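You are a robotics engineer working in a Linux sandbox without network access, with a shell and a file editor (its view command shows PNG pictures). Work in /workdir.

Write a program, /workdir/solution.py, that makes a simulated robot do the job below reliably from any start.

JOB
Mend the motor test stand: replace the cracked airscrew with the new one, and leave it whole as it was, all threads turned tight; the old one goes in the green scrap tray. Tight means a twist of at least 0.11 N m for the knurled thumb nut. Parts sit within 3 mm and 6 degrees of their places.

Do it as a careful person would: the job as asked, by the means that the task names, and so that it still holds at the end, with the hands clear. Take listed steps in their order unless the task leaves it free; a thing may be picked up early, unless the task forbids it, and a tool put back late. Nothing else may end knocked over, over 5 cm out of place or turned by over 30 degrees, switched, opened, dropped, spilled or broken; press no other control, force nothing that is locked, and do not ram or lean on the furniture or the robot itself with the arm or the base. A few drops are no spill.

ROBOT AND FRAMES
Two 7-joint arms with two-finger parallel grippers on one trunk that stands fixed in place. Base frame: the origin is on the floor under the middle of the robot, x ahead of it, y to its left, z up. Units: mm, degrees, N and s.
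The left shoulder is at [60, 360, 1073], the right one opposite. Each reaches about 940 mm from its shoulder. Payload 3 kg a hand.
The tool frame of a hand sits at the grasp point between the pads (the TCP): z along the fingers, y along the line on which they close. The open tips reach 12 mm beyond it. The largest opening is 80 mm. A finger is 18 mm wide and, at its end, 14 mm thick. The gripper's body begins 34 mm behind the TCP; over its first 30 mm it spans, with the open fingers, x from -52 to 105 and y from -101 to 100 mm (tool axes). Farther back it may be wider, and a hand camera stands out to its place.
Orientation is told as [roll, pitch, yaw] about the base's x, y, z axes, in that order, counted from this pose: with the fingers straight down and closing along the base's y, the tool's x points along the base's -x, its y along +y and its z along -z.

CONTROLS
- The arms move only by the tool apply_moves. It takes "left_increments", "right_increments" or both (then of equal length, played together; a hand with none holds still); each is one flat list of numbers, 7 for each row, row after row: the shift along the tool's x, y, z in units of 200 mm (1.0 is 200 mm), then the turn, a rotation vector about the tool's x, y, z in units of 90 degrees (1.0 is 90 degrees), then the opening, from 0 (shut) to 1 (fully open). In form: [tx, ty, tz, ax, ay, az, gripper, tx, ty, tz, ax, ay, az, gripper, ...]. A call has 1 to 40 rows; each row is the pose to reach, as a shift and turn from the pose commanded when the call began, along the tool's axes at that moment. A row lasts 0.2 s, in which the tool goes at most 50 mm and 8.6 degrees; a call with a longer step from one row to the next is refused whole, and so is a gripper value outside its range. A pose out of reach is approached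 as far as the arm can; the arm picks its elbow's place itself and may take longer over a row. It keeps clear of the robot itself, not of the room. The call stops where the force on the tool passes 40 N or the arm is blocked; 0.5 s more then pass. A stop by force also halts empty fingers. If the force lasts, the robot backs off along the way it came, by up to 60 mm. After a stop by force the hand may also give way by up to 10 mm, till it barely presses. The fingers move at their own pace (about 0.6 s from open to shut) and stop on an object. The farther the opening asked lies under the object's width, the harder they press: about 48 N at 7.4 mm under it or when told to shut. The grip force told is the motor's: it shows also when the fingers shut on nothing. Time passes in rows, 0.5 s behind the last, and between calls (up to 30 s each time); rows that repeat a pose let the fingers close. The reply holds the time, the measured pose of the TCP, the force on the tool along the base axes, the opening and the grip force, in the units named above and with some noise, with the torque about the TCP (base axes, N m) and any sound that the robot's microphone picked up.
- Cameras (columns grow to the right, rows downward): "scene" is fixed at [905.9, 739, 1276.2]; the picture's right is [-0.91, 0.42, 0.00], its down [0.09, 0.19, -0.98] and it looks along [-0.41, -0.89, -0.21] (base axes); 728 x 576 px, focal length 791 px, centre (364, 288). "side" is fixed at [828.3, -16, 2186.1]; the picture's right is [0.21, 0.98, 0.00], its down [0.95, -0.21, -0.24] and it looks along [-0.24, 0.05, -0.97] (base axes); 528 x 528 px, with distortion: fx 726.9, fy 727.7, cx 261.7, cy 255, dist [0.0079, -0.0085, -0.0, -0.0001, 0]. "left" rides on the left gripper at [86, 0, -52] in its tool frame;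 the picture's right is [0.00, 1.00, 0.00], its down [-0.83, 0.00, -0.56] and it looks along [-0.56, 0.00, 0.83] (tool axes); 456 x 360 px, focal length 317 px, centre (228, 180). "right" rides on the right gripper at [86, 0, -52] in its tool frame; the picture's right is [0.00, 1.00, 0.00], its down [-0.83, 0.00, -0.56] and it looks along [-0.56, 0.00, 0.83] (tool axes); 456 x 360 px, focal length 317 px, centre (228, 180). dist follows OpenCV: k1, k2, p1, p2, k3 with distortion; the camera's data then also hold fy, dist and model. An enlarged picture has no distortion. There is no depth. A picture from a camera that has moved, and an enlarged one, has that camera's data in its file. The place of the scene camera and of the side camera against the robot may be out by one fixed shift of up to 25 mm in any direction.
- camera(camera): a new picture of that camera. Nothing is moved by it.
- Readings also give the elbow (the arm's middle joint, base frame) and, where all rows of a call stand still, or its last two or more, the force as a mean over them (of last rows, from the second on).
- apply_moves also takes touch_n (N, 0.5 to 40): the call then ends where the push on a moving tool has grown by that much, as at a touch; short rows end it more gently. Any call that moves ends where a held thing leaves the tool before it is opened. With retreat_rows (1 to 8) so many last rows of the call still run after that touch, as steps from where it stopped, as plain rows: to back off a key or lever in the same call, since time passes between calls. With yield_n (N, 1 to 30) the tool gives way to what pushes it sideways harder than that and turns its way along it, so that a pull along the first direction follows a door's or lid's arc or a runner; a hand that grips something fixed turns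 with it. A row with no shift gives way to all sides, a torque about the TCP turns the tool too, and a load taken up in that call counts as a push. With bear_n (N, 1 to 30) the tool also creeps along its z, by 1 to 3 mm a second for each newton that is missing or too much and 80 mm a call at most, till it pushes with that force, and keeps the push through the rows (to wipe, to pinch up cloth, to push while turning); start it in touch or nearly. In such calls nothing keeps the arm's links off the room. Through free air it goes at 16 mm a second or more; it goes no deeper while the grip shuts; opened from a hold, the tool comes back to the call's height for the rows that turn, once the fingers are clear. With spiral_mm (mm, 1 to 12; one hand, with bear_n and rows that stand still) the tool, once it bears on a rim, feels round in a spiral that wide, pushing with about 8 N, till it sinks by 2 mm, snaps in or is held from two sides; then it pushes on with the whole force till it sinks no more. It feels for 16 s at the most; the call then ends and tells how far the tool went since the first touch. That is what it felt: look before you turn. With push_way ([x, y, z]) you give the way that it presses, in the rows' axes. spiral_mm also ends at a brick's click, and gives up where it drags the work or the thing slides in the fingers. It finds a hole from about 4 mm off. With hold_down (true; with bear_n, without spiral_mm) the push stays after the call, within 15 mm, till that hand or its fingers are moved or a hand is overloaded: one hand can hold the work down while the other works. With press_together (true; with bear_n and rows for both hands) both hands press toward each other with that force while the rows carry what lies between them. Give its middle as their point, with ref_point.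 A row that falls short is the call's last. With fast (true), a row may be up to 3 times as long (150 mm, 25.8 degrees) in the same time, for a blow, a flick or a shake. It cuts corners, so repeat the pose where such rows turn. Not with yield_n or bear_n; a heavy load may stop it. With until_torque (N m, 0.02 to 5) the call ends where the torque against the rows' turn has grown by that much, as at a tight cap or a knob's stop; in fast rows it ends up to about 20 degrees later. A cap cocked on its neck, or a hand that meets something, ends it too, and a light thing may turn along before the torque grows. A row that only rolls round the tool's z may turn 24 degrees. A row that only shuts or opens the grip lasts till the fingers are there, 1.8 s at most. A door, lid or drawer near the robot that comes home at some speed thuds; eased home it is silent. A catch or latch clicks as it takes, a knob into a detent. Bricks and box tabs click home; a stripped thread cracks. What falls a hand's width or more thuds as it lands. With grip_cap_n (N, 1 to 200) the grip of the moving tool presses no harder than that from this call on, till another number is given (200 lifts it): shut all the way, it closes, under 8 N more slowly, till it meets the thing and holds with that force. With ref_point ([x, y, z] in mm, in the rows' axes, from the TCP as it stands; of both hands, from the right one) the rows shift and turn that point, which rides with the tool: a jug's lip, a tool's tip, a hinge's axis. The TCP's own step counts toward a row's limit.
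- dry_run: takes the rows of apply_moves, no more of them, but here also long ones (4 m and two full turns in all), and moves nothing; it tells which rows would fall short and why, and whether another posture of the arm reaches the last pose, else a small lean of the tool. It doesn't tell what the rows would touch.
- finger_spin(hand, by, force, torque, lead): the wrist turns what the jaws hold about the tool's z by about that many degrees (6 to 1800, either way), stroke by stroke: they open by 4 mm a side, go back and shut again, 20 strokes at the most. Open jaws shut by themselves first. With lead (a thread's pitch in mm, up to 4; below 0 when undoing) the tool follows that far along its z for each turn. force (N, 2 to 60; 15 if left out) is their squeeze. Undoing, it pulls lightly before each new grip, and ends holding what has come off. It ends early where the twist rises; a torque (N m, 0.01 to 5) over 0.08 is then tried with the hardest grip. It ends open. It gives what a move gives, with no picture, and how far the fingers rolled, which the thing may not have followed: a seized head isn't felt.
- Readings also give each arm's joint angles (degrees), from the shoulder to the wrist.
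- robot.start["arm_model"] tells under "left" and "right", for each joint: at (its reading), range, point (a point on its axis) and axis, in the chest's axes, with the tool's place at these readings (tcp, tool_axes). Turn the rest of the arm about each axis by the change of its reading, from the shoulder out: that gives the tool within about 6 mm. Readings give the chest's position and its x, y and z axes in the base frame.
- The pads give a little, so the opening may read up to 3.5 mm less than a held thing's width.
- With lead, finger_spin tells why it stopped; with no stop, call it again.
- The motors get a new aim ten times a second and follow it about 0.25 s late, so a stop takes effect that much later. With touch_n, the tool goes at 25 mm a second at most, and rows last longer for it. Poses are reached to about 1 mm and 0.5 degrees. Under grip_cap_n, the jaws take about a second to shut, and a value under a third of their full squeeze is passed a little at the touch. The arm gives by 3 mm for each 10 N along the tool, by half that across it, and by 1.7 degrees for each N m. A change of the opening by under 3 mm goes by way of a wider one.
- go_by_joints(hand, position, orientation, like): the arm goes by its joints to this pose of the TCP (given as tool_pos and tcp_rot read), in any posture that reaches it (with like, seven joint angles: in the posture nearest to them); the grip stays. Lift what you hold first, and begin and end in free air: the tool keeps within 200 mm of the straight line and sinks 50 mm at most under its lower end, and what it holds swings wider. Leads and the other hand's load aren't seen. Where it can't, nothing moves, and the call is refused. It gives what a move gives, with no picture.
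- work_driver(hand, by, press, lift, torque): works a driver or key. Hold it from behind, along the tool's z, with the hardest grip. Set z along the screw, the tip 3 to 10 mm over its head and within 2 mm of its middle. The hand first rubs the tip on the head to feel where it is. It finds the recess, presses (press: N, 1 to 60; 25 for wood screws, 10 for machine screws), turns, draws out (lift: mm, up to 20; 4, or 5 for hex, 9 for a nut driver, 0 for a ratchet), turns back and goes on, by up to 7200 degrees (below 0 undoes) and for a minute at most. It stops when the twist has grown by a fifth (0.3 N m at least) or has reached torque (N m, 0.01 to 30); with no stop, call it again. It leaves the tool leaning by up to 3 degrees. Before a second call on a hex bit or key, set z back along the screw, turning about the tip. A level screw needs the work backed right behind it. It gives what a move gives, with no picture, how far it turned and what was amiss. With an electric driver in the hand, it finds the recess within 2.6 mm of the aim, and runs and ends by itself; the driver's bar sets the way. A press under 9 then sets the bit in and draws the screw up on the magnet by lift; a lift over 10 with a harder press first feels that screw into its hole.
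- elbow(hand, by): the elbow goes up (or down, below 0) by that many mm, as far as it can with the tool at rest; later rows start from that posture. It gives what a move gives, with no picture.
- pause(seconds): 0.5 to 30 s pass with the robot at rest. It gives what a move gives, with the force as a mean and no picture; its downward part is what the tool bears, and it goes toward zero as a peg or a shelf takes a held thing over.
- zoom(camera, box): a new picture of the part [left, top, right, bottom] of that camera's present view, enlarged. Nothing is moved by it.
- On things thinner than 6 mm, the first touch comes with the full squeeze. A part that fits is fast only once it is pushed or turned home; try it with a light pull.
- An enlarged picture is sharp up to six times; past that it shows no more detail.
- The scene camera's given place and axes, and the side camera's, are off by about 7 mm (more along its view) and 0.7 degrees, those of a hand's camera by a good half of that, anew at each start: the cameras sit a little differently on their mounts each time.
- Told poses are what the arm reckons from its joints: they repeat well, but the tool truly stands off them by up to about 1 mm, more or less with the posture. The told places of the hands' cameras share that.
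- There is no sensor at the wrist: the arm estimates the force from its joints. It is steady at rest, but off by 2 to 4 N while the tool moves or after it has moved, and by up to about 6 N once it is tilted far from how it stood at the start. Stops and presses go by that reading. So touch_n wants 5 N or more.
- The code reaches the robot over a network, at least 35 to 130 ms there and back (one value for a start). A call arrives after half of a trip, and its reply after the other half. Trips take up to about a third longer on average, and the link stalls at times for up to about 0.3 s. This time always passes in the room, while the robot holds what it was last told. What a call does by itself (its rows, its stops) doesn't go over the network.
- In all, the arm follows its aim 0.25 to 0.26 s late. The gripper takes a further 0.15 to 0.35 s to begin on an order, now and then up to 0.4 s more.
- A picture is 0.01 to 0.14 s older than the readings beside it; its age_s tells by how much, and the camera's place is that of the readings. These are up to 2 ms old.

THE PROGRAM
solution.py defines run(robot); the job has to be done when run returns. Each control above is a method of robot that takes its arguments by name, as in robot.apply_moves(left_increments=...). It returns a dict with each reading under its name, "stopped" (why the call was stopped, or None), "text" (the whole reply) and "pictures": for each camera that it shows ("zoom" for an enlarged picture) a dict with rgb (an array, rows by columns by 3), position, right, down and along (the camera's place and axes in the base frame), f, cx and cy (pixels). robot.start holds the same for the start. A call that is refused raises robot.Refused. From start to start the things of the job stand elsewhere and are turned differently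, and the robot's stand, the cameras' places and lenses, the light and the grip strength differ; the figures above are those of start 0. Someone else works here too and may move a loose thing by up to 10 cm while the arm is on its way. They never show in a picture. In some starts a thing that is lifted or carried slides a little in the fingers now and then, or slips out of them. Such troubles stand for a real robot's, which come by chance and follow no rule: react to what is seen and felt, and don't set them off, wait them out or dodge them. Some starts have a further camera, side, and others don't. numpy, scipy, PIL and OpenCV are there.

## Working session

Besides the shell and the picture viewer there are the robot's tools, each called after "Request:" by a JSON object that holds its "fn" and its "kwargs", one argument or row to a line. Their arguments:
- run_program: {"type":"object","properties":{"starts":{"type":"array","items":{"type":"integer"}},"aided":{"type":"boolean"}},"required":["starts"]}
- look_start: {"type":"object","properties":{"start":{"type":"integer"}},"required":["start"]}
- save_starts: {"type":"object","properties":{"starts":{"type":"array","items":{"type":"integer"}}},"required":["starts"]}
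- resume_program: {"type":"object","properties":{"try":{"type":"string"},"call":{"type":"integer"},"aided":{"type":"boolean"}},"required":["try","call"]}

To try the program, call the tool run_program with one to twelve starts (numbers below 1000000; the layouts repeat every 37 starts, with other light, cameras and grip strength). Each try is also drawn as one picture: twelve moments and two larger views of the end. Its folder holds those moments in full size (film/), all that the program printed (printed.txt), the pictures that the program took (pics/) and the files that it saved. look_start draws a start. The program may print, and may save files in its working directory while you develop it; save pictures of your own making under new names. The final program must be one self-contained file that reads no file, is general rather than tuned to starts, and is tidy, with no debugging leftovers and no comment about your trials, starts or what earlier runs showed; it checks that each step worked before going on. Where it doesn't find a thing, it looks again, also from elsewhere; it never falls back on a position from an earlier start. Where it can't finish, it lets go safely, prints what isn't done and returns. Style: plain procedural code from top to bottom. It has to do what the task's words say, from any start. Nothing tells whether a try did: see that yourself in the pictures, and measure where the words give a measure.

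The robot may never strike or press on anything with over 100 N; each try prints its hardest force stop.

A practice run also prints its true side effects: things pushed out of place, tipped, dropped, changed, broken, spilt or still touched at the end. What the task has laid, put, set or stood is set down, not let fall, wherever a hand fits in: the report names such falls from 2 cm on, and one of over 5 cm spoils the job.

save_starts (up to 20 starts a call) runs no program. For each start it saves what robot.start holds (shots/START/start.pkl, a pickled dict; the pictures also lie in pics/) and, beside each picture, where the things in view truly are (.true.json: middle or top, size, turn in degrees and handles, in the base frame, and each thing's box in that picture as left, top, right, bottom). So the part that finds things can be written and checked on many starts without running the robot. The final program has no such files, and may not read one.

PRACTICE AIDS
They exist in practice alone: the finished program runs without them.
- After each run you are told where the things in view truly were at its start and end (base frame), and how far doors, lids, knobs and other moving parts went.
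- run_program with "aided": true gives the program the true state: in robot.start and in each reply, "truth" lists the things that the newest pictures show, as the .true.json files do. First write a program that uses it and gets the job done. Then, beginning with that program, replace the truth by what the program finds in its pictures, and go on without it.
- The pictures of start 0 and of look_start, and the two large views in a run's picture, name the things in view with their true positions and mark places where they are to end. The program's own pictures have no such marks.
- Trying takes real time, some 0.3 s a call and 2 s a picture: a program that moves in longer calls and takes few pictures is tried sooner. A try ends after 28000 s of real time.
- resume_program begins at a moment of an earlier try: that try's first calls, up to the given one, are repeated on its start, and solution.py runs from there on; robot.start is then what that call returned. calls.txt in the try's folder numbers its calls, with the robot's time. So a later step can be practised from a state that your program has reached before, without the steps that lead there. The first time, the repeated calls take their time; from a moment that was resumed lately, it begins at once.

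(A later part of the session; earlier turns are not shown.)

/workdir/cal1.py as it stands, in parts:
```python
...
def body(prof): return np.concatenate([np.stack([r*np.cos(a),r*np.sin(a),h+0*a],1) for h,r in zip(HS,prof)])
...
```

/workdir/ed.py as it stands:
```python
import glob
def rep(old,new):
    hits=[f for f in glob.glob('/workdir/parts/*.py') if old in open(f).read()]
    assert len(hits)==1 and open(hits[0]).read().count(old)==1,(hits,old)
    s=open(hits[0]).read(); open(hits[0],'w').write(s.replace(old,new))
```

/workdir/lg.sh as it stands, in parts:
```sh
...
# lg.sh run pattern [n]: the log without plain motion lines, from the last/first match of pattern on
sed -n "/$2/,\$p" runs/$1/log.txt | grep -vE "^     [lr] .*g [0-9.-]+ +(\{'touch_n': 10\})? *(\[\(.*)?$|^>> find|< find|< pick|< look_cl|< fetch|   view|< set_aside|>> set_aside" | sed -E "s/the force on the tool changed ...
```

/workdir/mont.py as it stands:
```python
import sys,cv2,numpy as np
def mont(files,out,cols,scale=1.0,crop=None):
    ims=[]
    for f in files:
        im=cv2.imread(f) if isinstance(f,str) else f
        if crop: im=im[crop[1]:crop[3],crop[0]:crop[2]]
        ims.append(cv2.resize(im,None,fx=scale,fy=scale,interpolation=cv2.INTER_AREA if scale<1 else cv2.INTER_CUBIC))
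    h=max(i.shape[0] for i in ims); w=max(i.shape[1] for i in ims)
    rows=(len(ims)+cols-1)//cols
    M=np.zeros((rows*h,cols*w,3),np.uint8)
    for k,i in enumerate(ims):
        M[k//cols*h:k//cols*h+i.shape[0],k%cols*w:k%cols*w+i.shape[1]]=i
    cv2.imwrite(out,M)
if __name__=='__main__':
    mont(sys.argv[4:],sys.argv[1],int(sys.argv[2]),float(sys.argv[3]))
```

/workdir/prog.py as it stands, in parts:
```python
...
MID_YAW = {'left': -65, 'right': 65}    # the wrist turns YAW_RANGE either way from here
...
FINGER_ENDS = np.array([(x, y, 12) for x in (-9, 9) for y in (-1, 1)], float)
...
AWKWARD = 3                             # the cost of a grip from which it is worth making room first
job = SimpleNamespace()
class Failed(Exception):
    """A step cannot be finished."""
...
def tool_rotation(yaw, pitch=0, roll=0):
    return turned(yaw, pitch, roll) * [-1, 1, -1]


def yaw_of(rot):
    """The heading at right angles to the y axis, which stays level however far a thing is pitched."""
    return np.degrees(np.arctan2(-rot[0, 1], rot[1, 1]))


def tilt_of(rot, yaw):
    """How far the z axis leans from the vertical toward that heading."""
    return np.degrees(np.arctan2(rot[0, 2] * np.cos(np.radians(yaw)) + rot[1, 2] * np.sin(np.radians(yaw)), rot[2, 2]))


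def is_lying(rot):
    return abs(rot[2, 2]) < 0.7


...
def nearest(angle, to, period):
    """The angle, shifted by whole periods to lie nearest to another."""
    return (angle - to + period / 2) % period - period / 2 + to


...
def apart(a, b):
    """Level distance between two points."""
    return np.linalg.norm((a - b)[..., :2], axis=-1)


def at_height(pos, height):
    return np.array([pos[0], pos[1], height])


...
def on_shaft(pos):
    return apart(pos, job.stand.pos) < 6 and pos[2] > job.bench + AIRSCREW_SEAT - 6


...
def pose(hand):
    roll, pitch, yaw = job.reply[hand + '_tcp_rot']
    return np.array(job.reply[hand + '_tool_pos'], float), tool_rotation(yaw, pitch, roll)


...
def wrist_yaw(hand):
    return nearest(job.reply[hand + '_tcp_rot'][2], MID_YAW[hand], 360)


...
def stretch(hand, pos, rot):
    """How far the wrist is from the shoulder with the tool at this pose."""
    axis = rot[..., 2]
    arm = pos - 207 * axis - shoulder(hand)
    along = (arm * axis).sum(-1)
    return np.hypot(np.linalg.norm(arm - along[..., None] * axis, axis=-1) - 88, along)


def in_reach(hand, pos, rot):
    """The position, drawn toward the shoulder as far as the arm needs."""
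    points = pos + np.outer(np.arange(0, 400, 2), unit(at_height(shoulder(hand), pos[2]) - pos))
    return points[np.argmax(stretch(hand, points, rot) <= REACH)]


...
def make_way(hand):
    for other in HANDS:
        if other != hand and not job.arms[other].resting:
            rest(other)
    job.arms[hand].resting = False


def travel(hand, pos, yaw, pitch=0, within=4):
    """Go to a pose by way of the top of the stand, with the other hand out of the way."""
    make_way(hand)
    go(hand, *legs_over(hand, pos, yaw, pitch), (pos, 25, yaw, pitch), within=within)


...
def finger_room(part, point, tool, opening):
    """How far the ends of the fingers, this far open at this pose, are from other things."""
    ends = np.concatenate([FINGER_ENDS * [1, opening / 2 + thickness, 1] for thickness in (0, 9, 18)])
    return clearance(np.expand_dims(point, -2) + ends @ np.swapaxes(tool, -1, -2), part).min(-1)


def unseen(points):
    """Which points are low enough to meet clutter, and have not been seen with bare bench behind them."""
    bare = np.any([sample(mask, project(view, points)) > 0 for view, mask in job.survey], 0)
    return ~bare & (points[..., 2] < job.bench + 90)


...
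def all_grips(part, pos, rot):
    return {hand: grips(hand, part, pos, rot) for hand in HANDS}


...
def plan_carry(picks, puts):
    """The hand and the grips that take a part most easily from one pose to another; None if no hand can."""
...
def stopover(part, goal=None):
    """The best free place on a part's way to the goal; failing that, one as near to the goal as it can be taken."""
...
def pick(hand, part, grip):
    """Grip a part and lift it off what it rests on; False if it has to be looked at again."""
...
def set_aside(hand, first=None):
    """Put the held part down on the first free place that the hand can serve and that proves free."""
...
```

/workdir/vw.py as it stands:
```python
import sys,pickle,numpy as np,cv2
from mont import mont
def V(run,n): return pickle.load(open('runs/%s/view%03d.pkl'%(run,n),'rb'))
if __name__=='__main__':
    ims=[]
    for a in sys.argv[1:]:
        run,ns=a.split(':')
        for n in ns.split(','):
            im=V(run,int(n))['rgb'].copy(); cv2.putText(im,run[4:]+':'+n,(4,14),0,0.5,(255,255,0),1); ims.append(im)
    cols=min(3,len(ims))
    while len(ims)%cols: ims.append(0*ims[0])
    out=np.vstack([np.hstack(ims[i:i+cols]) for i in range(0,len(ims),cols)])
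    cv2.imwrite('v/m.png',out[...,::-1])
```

```bash
cd /workdir; sed -n '/STATE 6 /,$p' runs/025_start10/log.txt | grep -E "^>> (pick|set_down|slide)|< (confirm|spot|reach_d|set_down)|truth|stopped in" | sed -E "s/ F \[[^]]*\]//" | cut -c1-150 | tail -32; python3 vw.py 025_start10:1,3,16,17,18,19
```

```text
>> pick left spinner G(y63 p41 l-65 s0 c5.47)
  < confirm view12 spinner -> True @[763.1 295.3 881.5] R(63.6,-0.28)
     l 821.5 [763.8, 295.6, 891.5] [1.0, 40.2, 64.0] j-6,55,3 o 45.0 g 0.2 {'touch_n': 10} ["stopped in row 16 (left hand): the force on the tool chan
  < reach_down left spinner G(y64 p41 l-65 s0 c5.47) -> False @[763.1 295.3 881.5] R(63.6,-0.28)
>> pick left spinner G(y64 p41 l-65 s0 c7.47)
  < confirm view13 spinner -> True @[763.  295.4 881.5] R(63.2,-0.28)
     l 828.5 [764.3, 295.5, 891.1] [0.8, 40.2, 63.7] j-6,55,4 o 45.0 g 0.1 {'touch_n': 10} ["stopped in row 16 (left hand): the force on the tool chan
  < reach_down left spinner G(y63 p41 l-65 s0 c7.47) -> False @[763.  295.4 881.5] R(63.2,-0.28)
>> pick left spinner G(y63 p41 l-65 s0 c9.47)
  < confirm view14 spinner -> True @[763.1 295.4 881.5] R(63.6,-0.28)
     l 835.4 [763.9, 295.1, 891.9] [0.7, 40.7, 63.7] j-6,55,4 o 45.0 g 0.0 {'touch_n': 10} ["stopped in row 14 (left hand): the force on the tool chan
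  < reach_down left spinner G(y64 p41 l-65 s0 c9.47) -> False @[763.1 295.4 881.5] R(63.6,-0.28)
>> pick left spinner G(y64 p41 l-65 s0 c11.47)
  < confirm view15 spinner -> True @[763.1 295.2 881.5] R(63.6,-0.28)
     l 842.1 [764.0, 294.9, 892.3] [0.3, 41.0, 63.8] j-6,55,4 o 45.0 g 0.1 {'touch_n': 10} ["stopped in row 14 (left hand): the force on the tool chan
  < reach_down left spinner G(y64 p41 l-65 s0 c11.47) -> False @[763.1 295.2 881.5] R(63.6,-0.28)
>> pick left spinner G(y64 p41 l-65 s0 c13.47)
  < confirm view16 spinner -> True @[763.1 295.4 881.5] R(63.6,-0.28)
     l 849.0 [763.7, 295.2, 892.0] [0.6, 40.9, 63.7] j-6,55,4 o 45.0 g 0.0 {'touch_n': 10} ["stopped in row 15 (left hand): the force on the tool chan
  < reach_down left spinner G(y64 p41 l-65 s0 c13.47) -> False @[763.1 295.4 881.5] R(63.6,-0.28)
>> pick left spinner G(y64 p41 l-65 s0 c15.47)
  < confirm view17 spinner -> True @[762.8 295.4 881.5] R(63.6,-0.28)
     l 856.0 [764.4, 295.2, 892.1] [0.4, 40.9, 63.8] j-6,55,4 o 45.0 g 0.1 {'touch_n': 10} ["stopped in row 15 (left hand): the force on the tool chan
  < reach_down left spinner G(y64 p41 l-65 s0 c15.47) -> False @[762.8 295.4 881.5] R(63.6,-0.28)
>> pick left spinner G(y64 p41 l-65 s0 c17.47)
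  < confirm view18 spinner -> True @[763.2 295.2 881.5] R(63.4,-0.28)
     l 862.7 [764.0, 294.9, 891.7] [0.3, 40.5, 63.5] j-6,55,4 o 45.0 g 0.0 {'touch_n': 10} ["stopped in row 14 (left hand): the force on the tool chan
  < reach_down left spinner G(y63 p41 l-65 s0 c17.47) -> False @[763.2 295.2 881.5] R(63.4,-0.28)
>> pick left spinner G(y63 p41 l-65 s0 c19.47)
  < confirm view19 spinner -> True @[762.8 295.3 881.5] R(64.1,-0.28)
     l 869.6 [763.4, 294.9, 892.1] [0.7, 40.9, 64.0] j-6,55,4 o 45.0 g 0.0 {'touch_n': 10} ["stopped in row 15 (left hand): the force on the tool chan
  < reach_down left spinner G(y64 p41 l-65 s0 c19.47) -> False @[762.8 295.3 881.5] R(64.1,-0.28)
```

View /workdir/v/m.png

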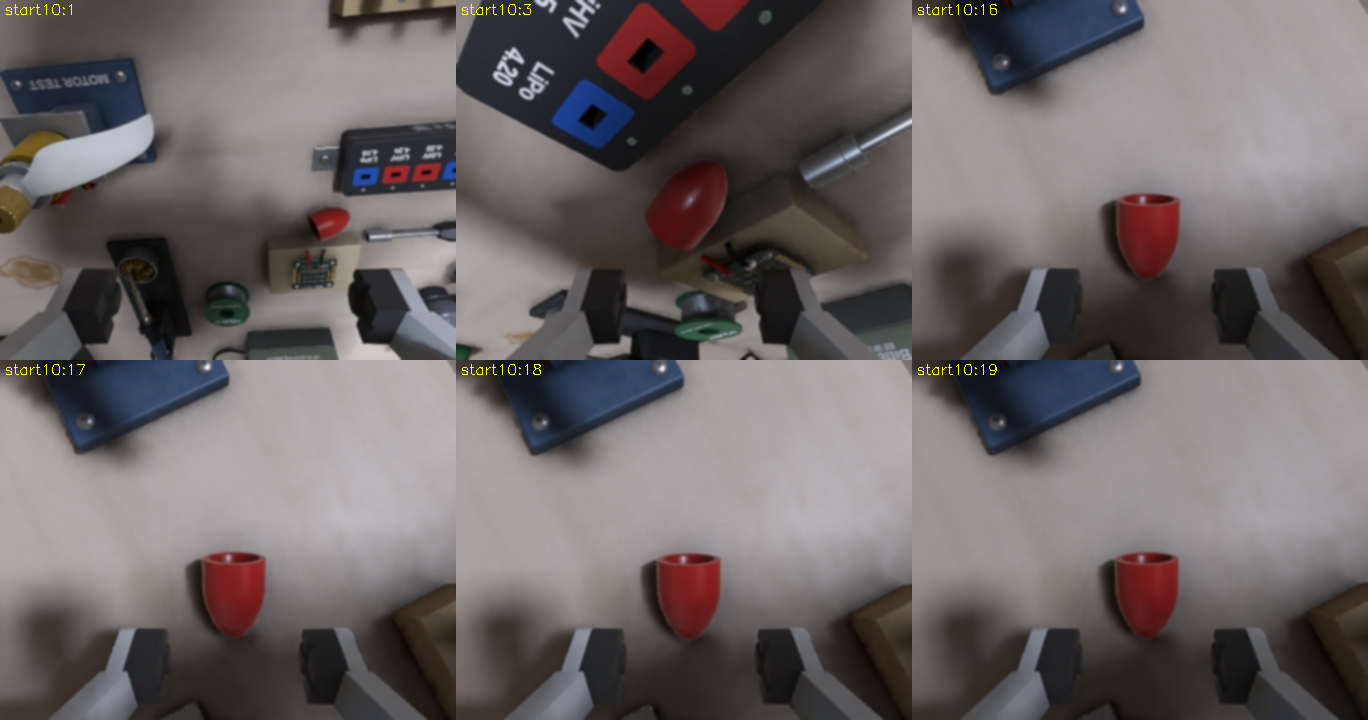

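```bash
cd /workdir; cat > x_kin.py <<'E'

def survey():
    job.bench = 868.0
    hand = 'left'
    make_way(hand)
    for X, Y in ((610, 5), (610, 205), (760, 5), (760, 205), (690, 105)):
        out = []
        for yaw, pitch in ((-155, 80), (-170, 80), (-140, 80), (25, -75), (25, 80), (-180, 47)):
            start = np.array([X, Y, 1080.0])
            travel(hand, in_reach(hand, start, tool_rotation(yaw)), yaw, 0, within=100)
            end = np.array([X, Y, 991.0]) if pitch != 47 else np.array([X - 90, Y + 80, 888.0])
            p, r = pose(hand)
            rows = []
            for pos in (at_height(end, 1060), end):
                rows += [*((pos - p) @ r / 200), *(Rotation.from_matrix(r.T @ tool_rotation(yaw, pitch)).as_rotvec(degrees=True) / 90), 0.5]
            text = job.robot.dry_run(left_increments=[float(v) for v in rows])['text']
            print(X, Y, yaw, pitch, round(stretch(hand, end, tool_rotation(yaw, pitch))), text.replace('\n', ' ')[:200])
    raise Failed('end')
E
cat prog.py dev.py x_kin.py > solution.py
```

```text
(no output)
```

Request:
{"fn": "run_program", "kwargs": {
  "starts": [0],
  "aided": true
}}

```text
start 0: the program ran to its end; ended at 117 s after 70 calls; force stops 0; side effects: none; picture: runs/026_start0/film.png
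truly, at the start (base frame, mm): new airscrew middle [600.0, 20.0, 890.0], turned 0.0 degrees; spinner middle [610.0, 155.0, 998.0], turned -90.0 degrees; cracked airscrew middle [610.0, 155.0, 971.0], turned -65.0 degrees; green scrap tray top [697.0, -78.0, 872.0], turned -90.0 degrees; scrap tray middle [697.0, -78.0, 880.0], turned -90.0 degrees; speed controller board middle [790.0, 340.0, 882.0], turned -90.0 degrees; brass wool ball middle [770.0, 160.0, 888.0], turned -90.0 degrees
truly, at the end (base frame, mm): new airscrew middle [600.0, 20.0, 890.0], turned 0.0 degrees; spinner middle [610.0, 155.0, 998.0], turned -90.0 degrees; cracked airscrew middle [610.0, 155.0, 971.0], turned -65.0 degrees; green scrap tray top [697.0, -78.0, 872.0], turned -90.0 degrees; field pack middle [665.0, 655.0, 882.0], turned 180.0 degrees; nut driver middle [755.0, 470.0, 877.0], turned 180.0 degrees; speed controller board middle [790.0, 340.0, 882.0], turned -90.0 degrees
truly, parts that move: fume fan switch turns from -12 (shut) to 12 (open) degrees: -12 at the start, -12 to -12 on the way, -12 at the end; fan rotor turns from 0 (shut) to 360 (open) degrees: 0 at the start, 0 to 0 on the way, 0 at the end; temperature dial turns from 0 (shut) to 240 (open) degrees: 0 at the start, 0 to 0 on the way, 0 at the end; soldering station switch turns from -12 (shut) to 12 (open) degrees: -12 at the start, -12 to -12 on the way, -12 at the end
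610 5 -155 80 490 every row is in reach
610 5 -170 80 454 every row is in reach
610 5 -140 80 539 every row is in reach
610 5 25 -75 490 every row is in reach
610 5 25 80 722 every row is in reach
610 5 -180 47 351 every row is in reach
610 205 -155 80 369 every row is in reach
610 205 -170 80 353 every row is in reach
610 205 -140 80 405 every row is in reach
610 205 25 -75 369 every row is in reach
610 205 25 80 695 every row is in reach
610 205 -180 47 277 every row is in reach
760 5 -155 80 601 every row is in reach
760 5 -170 80 573 every row is in reach
760 5 -140 80 644 every row is in reach
760 5 25 -75 602 every row is in reach
760 5 25 80 868 left hand would fall short: row 1, 2 (row 1: the arm is stretched; short by 31.0 mm and 74.0 degrees; no clear posture reaches the last pose from here)
760 5 -180 47 476 every row is in reach
760 205 -155 80 507 every row is in reach
760 205 -170 80 497 every row is in reach
760 205 -140 80 536 every row is in reach
760 205 25 -75 507 every row is in reach
760 205 25 80 845 left hand would fall short: row 1, 2 (row 1: the arm is stretched; short by 15.0 mm and 62.0 degrees; no clear posture reaches the last pose from here)
760 205 -180 47 418 every row is in reach
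690 105 -155 80 487 every row is in reach
690 105 -170 80 464 every row is in reach
690 105 -140 80 527 every row is in reach
690 105 25 -75 487 every row is in reach
690 105 25 80 781 left hand would fall short: row 1, 2 (row 1: the arm is stretched; short by 11.0 mm and 42.0 degrees; no clear posture reaches the last pose from here)
690 105 -180 47 374 every row is in reach
Stopped: end. Not done: find the stand, the new airscrew and the tray; take the spinner off; take the thumb nut off; lay the cracked airscrew in the scrap tray; fit the new airscrew; screw the thumb nut tight; push the spinner on.
t 116.8 real 169 views 0
```

```bash
cd /workdir; cat > e5.py <<'E'
from ed import rep
rep("""    return nearest(job.reply[hand + '_tcp_rot'][2], MID_YAW[hand], 360)
""","""    return nearest(yaw_of(pose(hand)[1]), MID_YAW[hand], 360)
""")
rep("""np.array([wrist_yaw(hand), job.reply[hand + '_tcp_rot'][1]])""","""np.array([wrist_yaw(hand), tilt_of(-rot, wrist_yaw(hand))])""")
rep("(abs(ways.pitch) <= 75)","(abs(ways.pitch) <= 86)")
rep("""    height = (2.5 if raised else 1.5) - (FINGER_ENDS @ tool[..., 2, :].T).min(0)
""","""    tips = part.radius - 8 if is_lying(rot) else 2.5 if raised else 1.5
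    height = tips - (FINGER_ENDS @ tool[..., 2, :].T).min(0)
""")
rep("""    ways.cost = (3 * (1 - gap.clip(0, 25) / 25) ** 2 + 2 * unseen(point[:, None] + front).mean(1)
""","""    body = point[:, None] + front
    ways.cost = (3 * (1 - gap.clip(0, 25) / 25) ** 2 + (unseen(body) * (job.bench + 90 - body[..., 2])).mean(1) / 20
""")
rep("""            ways.cost += 2 * ((abs(ways.yaw - grip.yaw) < 25) & (abs(ways.pitch - grip.pitch) < 12))
    return ways[gap > 3]
""","""            failures += (abs(ways.yaw - grip.yaw) < 25) & (abs(ways.pitch - grip.pitch) < 12)
    ways.cost += 2 * failures
    return ways[(gap > 3) & (failures < 4)]
""")
rep("""    for place, other_hand, grip in part.bad_grips:
""","""    failures = np.zeros(len(ways))
    for place, other_hand, grip in part.bad_grips:
""")
rep("""    cramped = not on_shaft(part.pos) and finger_room(part, point, tool_rotation(grip.yaw, grip.pitch), part.width + 18) < 2
""","""    cramped = (any(apart(place, part.pos) < 10 for place, _, _ in part.bad_grips)
               or finger_room(part, point, tool_rotation(grip.yaw, grip.pitch), part.width + 18) < 2) and not on_shaft(part.pos)
""")
rep("""    plan = plan_carry(all_grips(part, part.pos, part.rot), all_grips(part, *goal))
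    if plan:
        return plan if pick(plan.hand, part, plan.pick) else None
    _, plan, place = stopover(part, goal)
    if pick(plan.hand, part, plan.pick):
        set_aside(plan.hand, place)
    return None
""","""    plan, place = plan_carry(all_grips(part, part.pos, part.rot), all_grips(part, *goal)), None
    if not plan or plan.pick.cost > AWKWARD:
        cost, *detour = stopover(part, goal)
        if not plan or cost < plan.cost:
            plan, place = detour
    if not pick(plan.hand, part, plan.pick):
        return None
    return set_aside(plan.hand, place) if place else plan
""")
E
python3 e5.py; grep -n "STATE [789]" runs/025_start10/log.txt; python3 mk.py 025_start10 st08 fit_spinner
```

```text
153:STATE 7 fit_spinner 790.5
172:STATE 8 fit_spinner 809.2
190:STATE 9 fit_spinner 816.1
resume 025_start10 call ['177'] t 809.2
```

Request:
{"fn": "resume_program", "kwargs": {
  "try": "025_start10",
  "call": 177,
  "aided": true
}}

```text
start 10: the program ran to its end; ended at 935 s after 38 calls; force stops 0; side effects: none; picture: runs/027_start10/film.png
truly, at the start (base frame, mm): new airscrew middle [750.0, 20.0, 890.0], turned 0.0 degrees; spinner middle [760.0, 155.0, 998.0], turned -90.0 degrees; cracked airscrew middle [760.0, 155.0, 971.0], turned -65.0 degrees; green scrap tray top [795.0, -86.0, 872.0], turned -91.0 degrees
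truly, at the end (base frame, mm): new airscrew middle [760.0, 155.0, 971.0], turned -65.0 degrees; knurled thumb nut middle [760.0, 155.0, 984.0], turned -130.0 degrees; spinner middle [760.0, 155.0, 998.0], turned 19.0 degrees; cracked airscrew middle [800.0, -92.0, 877.0], turned 6.0 degrees; green scrap tray top [795.0, -90.0, 872.0], turned -90.0 degrees
truly, parts that move: fume fan switch turns from -12 (shut) to 12 (open) degrees: -12 at the start, -12 to -12 on the way, -12 at the end; top steel drawer cabinet drawer slides from 0 (shut) to 315 (open) mm: 0 at the start, 0 to 0 on the way, 0 at the end; temperature dial turns from 0 (shut) to 240 (open) degrees: 0 at the start, 0 to 0 on the way, 0 at the end; soldering station switch turns from -12 (shut) to 12 (open) degrees: -12 at the start, -12 to -12 on the way, -12 at the end; fan rotor turns from 0 (shut) to 360 (open) degrees: 0 at the start, 0 to 0 on the way, 0 at the end
The stand is mended.
t 934.5 real 229 views 6
```

```bash
cd /workdir; r=$(ls runs | tail -1); sed -E "s/ F \[[^]]*\]//; s/the force on the tool changed.*/touch/; s/'push_way.*\} //" runs/$r/log.txt | cut -c1-230 | head -60
```

```text
STATE 1 fit_spinner 808.8
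>> fit_spinner
>> find new airscrew
  < find -> None @[760.2 155.1 971. ] R(-65.0,1.00)
>> find spinner
  < find -> None @[763.  295.4 881.5] R(63.6,-0.28)
>> fetch spinner ([760.2 155.1 990.5],R(-0.0,1.00))
>> pick left spinner G(y64 p41 l-65 s0 c1.58)
     l 810.2 [775.2, 319.0, 927.1] [0.4, 41.1, 63.8] j-8,57,3 o 45.2 g 0.1 {'touch_n': 10}  
   view 1 left
  < confirm view1 spinner -> True @[762.1 294.4 881.5] R(69.2,-0.28)
  < look_closely left spinner G(y64 p41 l-65 s0 c1.58) -> True @[762.1 294.4 881.5] R(69.2,-0.28)
     l 813.7 [764.8, 301.2, 906.4] [0.9, 41.1, 69.1] j-7,52,3 o 45.2 g 0.1 {'touch_n': 10} ["stopped in row 11 (left hand): touch
     l 815.3 [770.9, 319.5, 926.4] [-1.0, 40.9, 68.9] j-8,51,3 o 45.2 g 0.0   
  < reach_down left spinner G(y69 p41 l-65 s0 c1.58) -> False @[762.1 294.4 881.5] R(69.2,-0.28)
  < pick -> False @[762.1 294.4 881.5] R(69.2,-0.28)
  < fetch -> None @[762.1 294.4 881.5] R(69.2,-0.28)
  < fit_spinner -> False
STATE 2 fit_spinner 815.3
>> fit_spinner
>> find new airscrew
  < find -> None @[760.2 155.1 971. ] R(-65.0,1.00)
>> find spinner
  < find -> None @[762.1 294.4 881.5] R(69.2,-0.28)
>> fetch spinner ([760.2 155.1 990.5],R(-0.0,1.00))
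>> pick left spinner G(y-111 p-26 l80 s0 c1.11)
     l 821.9 [768.1, 312.0, 1043.9] [0.3, -18.1, -89.9] j-17,32,22 o 45.2 g 0.0   
     l 823.3 [767.9, 311.1, 1045.5] [-0.2, -26.1, -110.4] j-19,41,27 o 45.2 g 0.0   
     l 828.7 [768.8, 310.5, 932.2] [-0.2, -26.1, -110.8] j-19,46,25 o 45.2 g 0.0 {'touch_n': 10}  
   view 2 left
  < confirm view2 spinner -> True @[762.4 295.5 881.5] R(67.7,-0.28)
  < look_closely left spinner G(y-111 p-26 l80 s0 c1.11) -> True @[762.4 295.5 881.5] R(67.7,-0.28)
     l 830.9 [768.7, 310.5, 932.3] [-0.2, -26.1, -110.8] j-19,46,25 o 34.0 g 0.1   
     l 833.6 [764.2, 299.0, 906.3] [-0.8, -25.7, -112.1] j-18,48,25 o 34.0 g 0.2 {'touch_n': 10} ["stopped in row 11 (left hand): touch
     l 835.2 [768.8, 312.1, 931.8] [0.4, -26.2, -112.3] j-20,46,26 o 34.0 g 0.1   
  < reach_down left spinner G(y-112 p-26 l80 s0 c1.11) -> False @[762.4 295.5 881.5] R(67.7,-0.28)
  < pick -> False @[762.4 295.5 881.5] R(67.7,-0.28)
  < fetch -> None @[762.4 295.5 881.5] R(67.7,-0.28)
  < fit_spinner -> False
STATE 3 fit_spinner 835.2
>> fit_spinner
>> find new airscrew
  < find -> None @[760.2 155.1 971. ] R(-65.0,1.00)
>> find spinner
  < find -> None @[762.4 295.5 881.5] R(67.7,-0.28)
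>> fetch spinner ([760.2 155.1 990.5],R(-0.0,1.00))
  < stopover spinner ([760.2 155.1 990.5],R(-0.0,1.00)) -> (5.52,{hand=left cost=1.19 pick=G(y-112 p-6 l100 s0 c0.33) put=G(y0 p-6 l100 s0 c0.58)},([680.2  75.1 881.5],R(180.0,-0.28))) @[762.4 295.5 881.5] R(67.7,-0.28)
>> pick left spinner G(y-112 p-6 l100 s0 c0.33)
     l 851.9 [764.7, 298.9, 1045.1] [0.2, -6.0, -112.4] j-13,33,22 o 45.2 g 0.0   
     l 857.3 [763.5, 299.9, 934.1] [-0.2, -5.7, -112.4] j-12,38,21 o 45.2 g 0.1 {'touch_n': 10}  
   view 3 left
  < confirm view3 spinner -> True @[762.2 295.2 881.5] R(68.2,-0.28)
  < look_closely left spinner G(y-112 p-6 l100 s0 c0.33) -> True @[762.2 295.2 881.5] R(68.2,-0.28)
     l 859.5 [763.7, 299.6, 933.6] [-0.3, -5.9, -112.3] j-12,39,21 o 34.0 g 0.0   
     l 863.3 [761.7, 295.5, 886.9] [0.1, -6.2, -111.9] j-12,42,20 o 34.0 g 0.0 {'touch_n': 10}  
  < reach_down left spinner G(y-112 p-6 l100 s0 c0.33) -> True @[762.2 295.2 881.5] R(68.2,-0.28)
     l 865.1 [761.7, 295.5, 886.9] [0.1, -6.2, -111.9] j-12,42,20 o 26.8 g 34.0 {'grip_cap_n': 40}  
  load [0.5 0.5 5.4] tilt -106.0 yaw 68.2
     l 867.1 [763.3, 298.7, 933.6] [-0.1, -5.8, -111.9] j-12,38,21 o 26.8 g 34.2   [([766.0, 304.0, 928.0], -176.0, 105)]
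  < pick -> True @[762.2 295.2 881.5] R(68.2,-0.28)
```

```bash
cd /workdir; r=$(ls runs | tail -1); sed -E "s/ F \[[^]]*\]//; s/the force on the tool changed.*/touch/; s/'push_way.*\} //" runs/$r/log.txt | cut -c1-230 | tail -n +61 | grep -v "find\|< pick\|< look\|< fetch"
```

```text
>> set_aside left ([680.2  75.1 881.5],R(180.0,-0.28))
>> set_down left [680.2  75.1 881.5] R(180.0,-0.28) G(y0 p-6 l100 s0 c0.58)
     l 873.9 [678.1, 75.2, 923.5] [0.1, -6.1, -0.2] j18,29,7 o 26.8 g 33.6   [([672.0, 75.0, 918.0], -73.0, 99)]
     l 877.6 [680.2, 74.9, 885.8] [0.1, -6.1, 0.3] j19,33,6 o 26.8 g 33.7 {'touch_n': 6} ["stopped in row 16 (left hand): touch
     l 879.4 [680.2, 74.9, 885.8] [0.1, -6.1, 0.3] j19,33,6 o 42.8 g 0.1   
     l 881.2 [676.0, 75.0, 933.5] [-0.2, -5.7, -0.1] j18,28,7 o 42.8 g 0.0   
   view 4 left
  < confirm view4 spinner -> True @[678.   73.7 881.5] R(-179.7,-0.28)
  < set_down -> True
  < set_aside -> None
  < fit_spinner -> False
STATE 4 fit_spinner 881.2
>> fit_spinner
>> fetch spinner ([760.2 155.1 990.5],R(-0.0,1.00))
>> pick left spinner G(y-180 p46 l-60 s0 c1.47)
     l 888.2 [652.9, 73.9, 1043.9] [-0.3, 39.9, -158.4] j12,12,18 o 44.8 g 0.1   
     l 889.6 [648.8, 73.0, 1044.4] [0.3, 46.0, -179.4] j9,10,16 o 44.8 g 0.1   
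     l 895.4 [649.3, 73.4, 924.0] [0.3, 46.0, -179.4] j12,23,12 o 44.8 g 0.1 {'touch_n': 10}  
   view 5 left
  < confirm view5 spinner -> True @[678.2  74.  881.5] R(179.1,-0.28)
     l 899.9 [678.2, 74.4, 888.4] [0.2, 46.0, 179.4] j12,30,11 o 44.8 g 0.1 {'touch_n': 10}  
  < reach_down left spinner G(y-181 p46 l-60 s0 c1.47) -> True @[678.2  74.  881.5] R(179.1,-0.28)
     l 901.6 [678.2, 74.4, 888.4] [0.2, 46.0, 179.4] j12,30,11 o 27.0 g 35.4 {'grip_cap_n': 40}  
  load [-5.   0.3  4.8] tilt 106.0 yaw 179.1
     l 903.6 [649.6, 73.9, 924.0] [-0.5, 46.1, 178.5] j12,23,12 o 27.0 g 35.3   [([643.0, 74.0, 916.0], -62.0, 105)]
>> slide_on left G(y-5 p-60 l-60 s0 c2.06) 14
     l 910.8 [742.1, 147.2, 1073.5] [-0.2, -48.7, -24.0] j6,16,15 o 27.0 g 35.0   [([749.0, 144.0, 1080.0], 1.0, 10)]
     l 912.5 [753.6, 156.2, 1073.5] [0.0, -60.1, -4.8] j45,24,-23 o 27.0 g 35.3   [([759.0, 156.0, 1082.0], 20.0, 1)]
     l 920.3 [753.9, 155.7, 989.5] [-0.4, -59.7, -4.4] j33,32,-11 o 27.0 g 35.5 {'touch_n': 6} ['heard: snap', "stopped in row 36 (left hand): touch
     l 926.0 [754.0, 155.7, 989.3] [-0.3, -60.7, -4.9] j32,32,-10 o 27.0 g 35.8 {'bear_n': 14, 'spiral_mm': 3.5, ['the left tool went since the first touch: [0.0, 0.1, -0.1]', 'stopped in row 4 (left hand): it sank and bears again
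  < slide_on -> True
     l 927.6 [754.0, 155.7, 989.3] [-0.2, -60.6, -5.1] j32,32,-10 o 45.0 g 0.1   
     l 929.8 [719.2, 159.1, 1035.0] [-0.1, -60.1, -4.9] j38,22,-14 o 45.0 g 0.1   
   view 6 left
  < is_seated left spinner -> True @[760.2 154.9 990.8] R(115.0,1.00)
  < fit_spinner -> True
     l 934.5 [429.2, 429.9, 1091.3] [0.1, -0.1, -0.1] j120,43,-138 o 45.0 g 0.1   
END [760.2 155.1 867.5] 115.0 {'left': array([ 89.5,  -2.4, -57.8]), 'right': array([ 86. ,   1.4, -48.9])}
```

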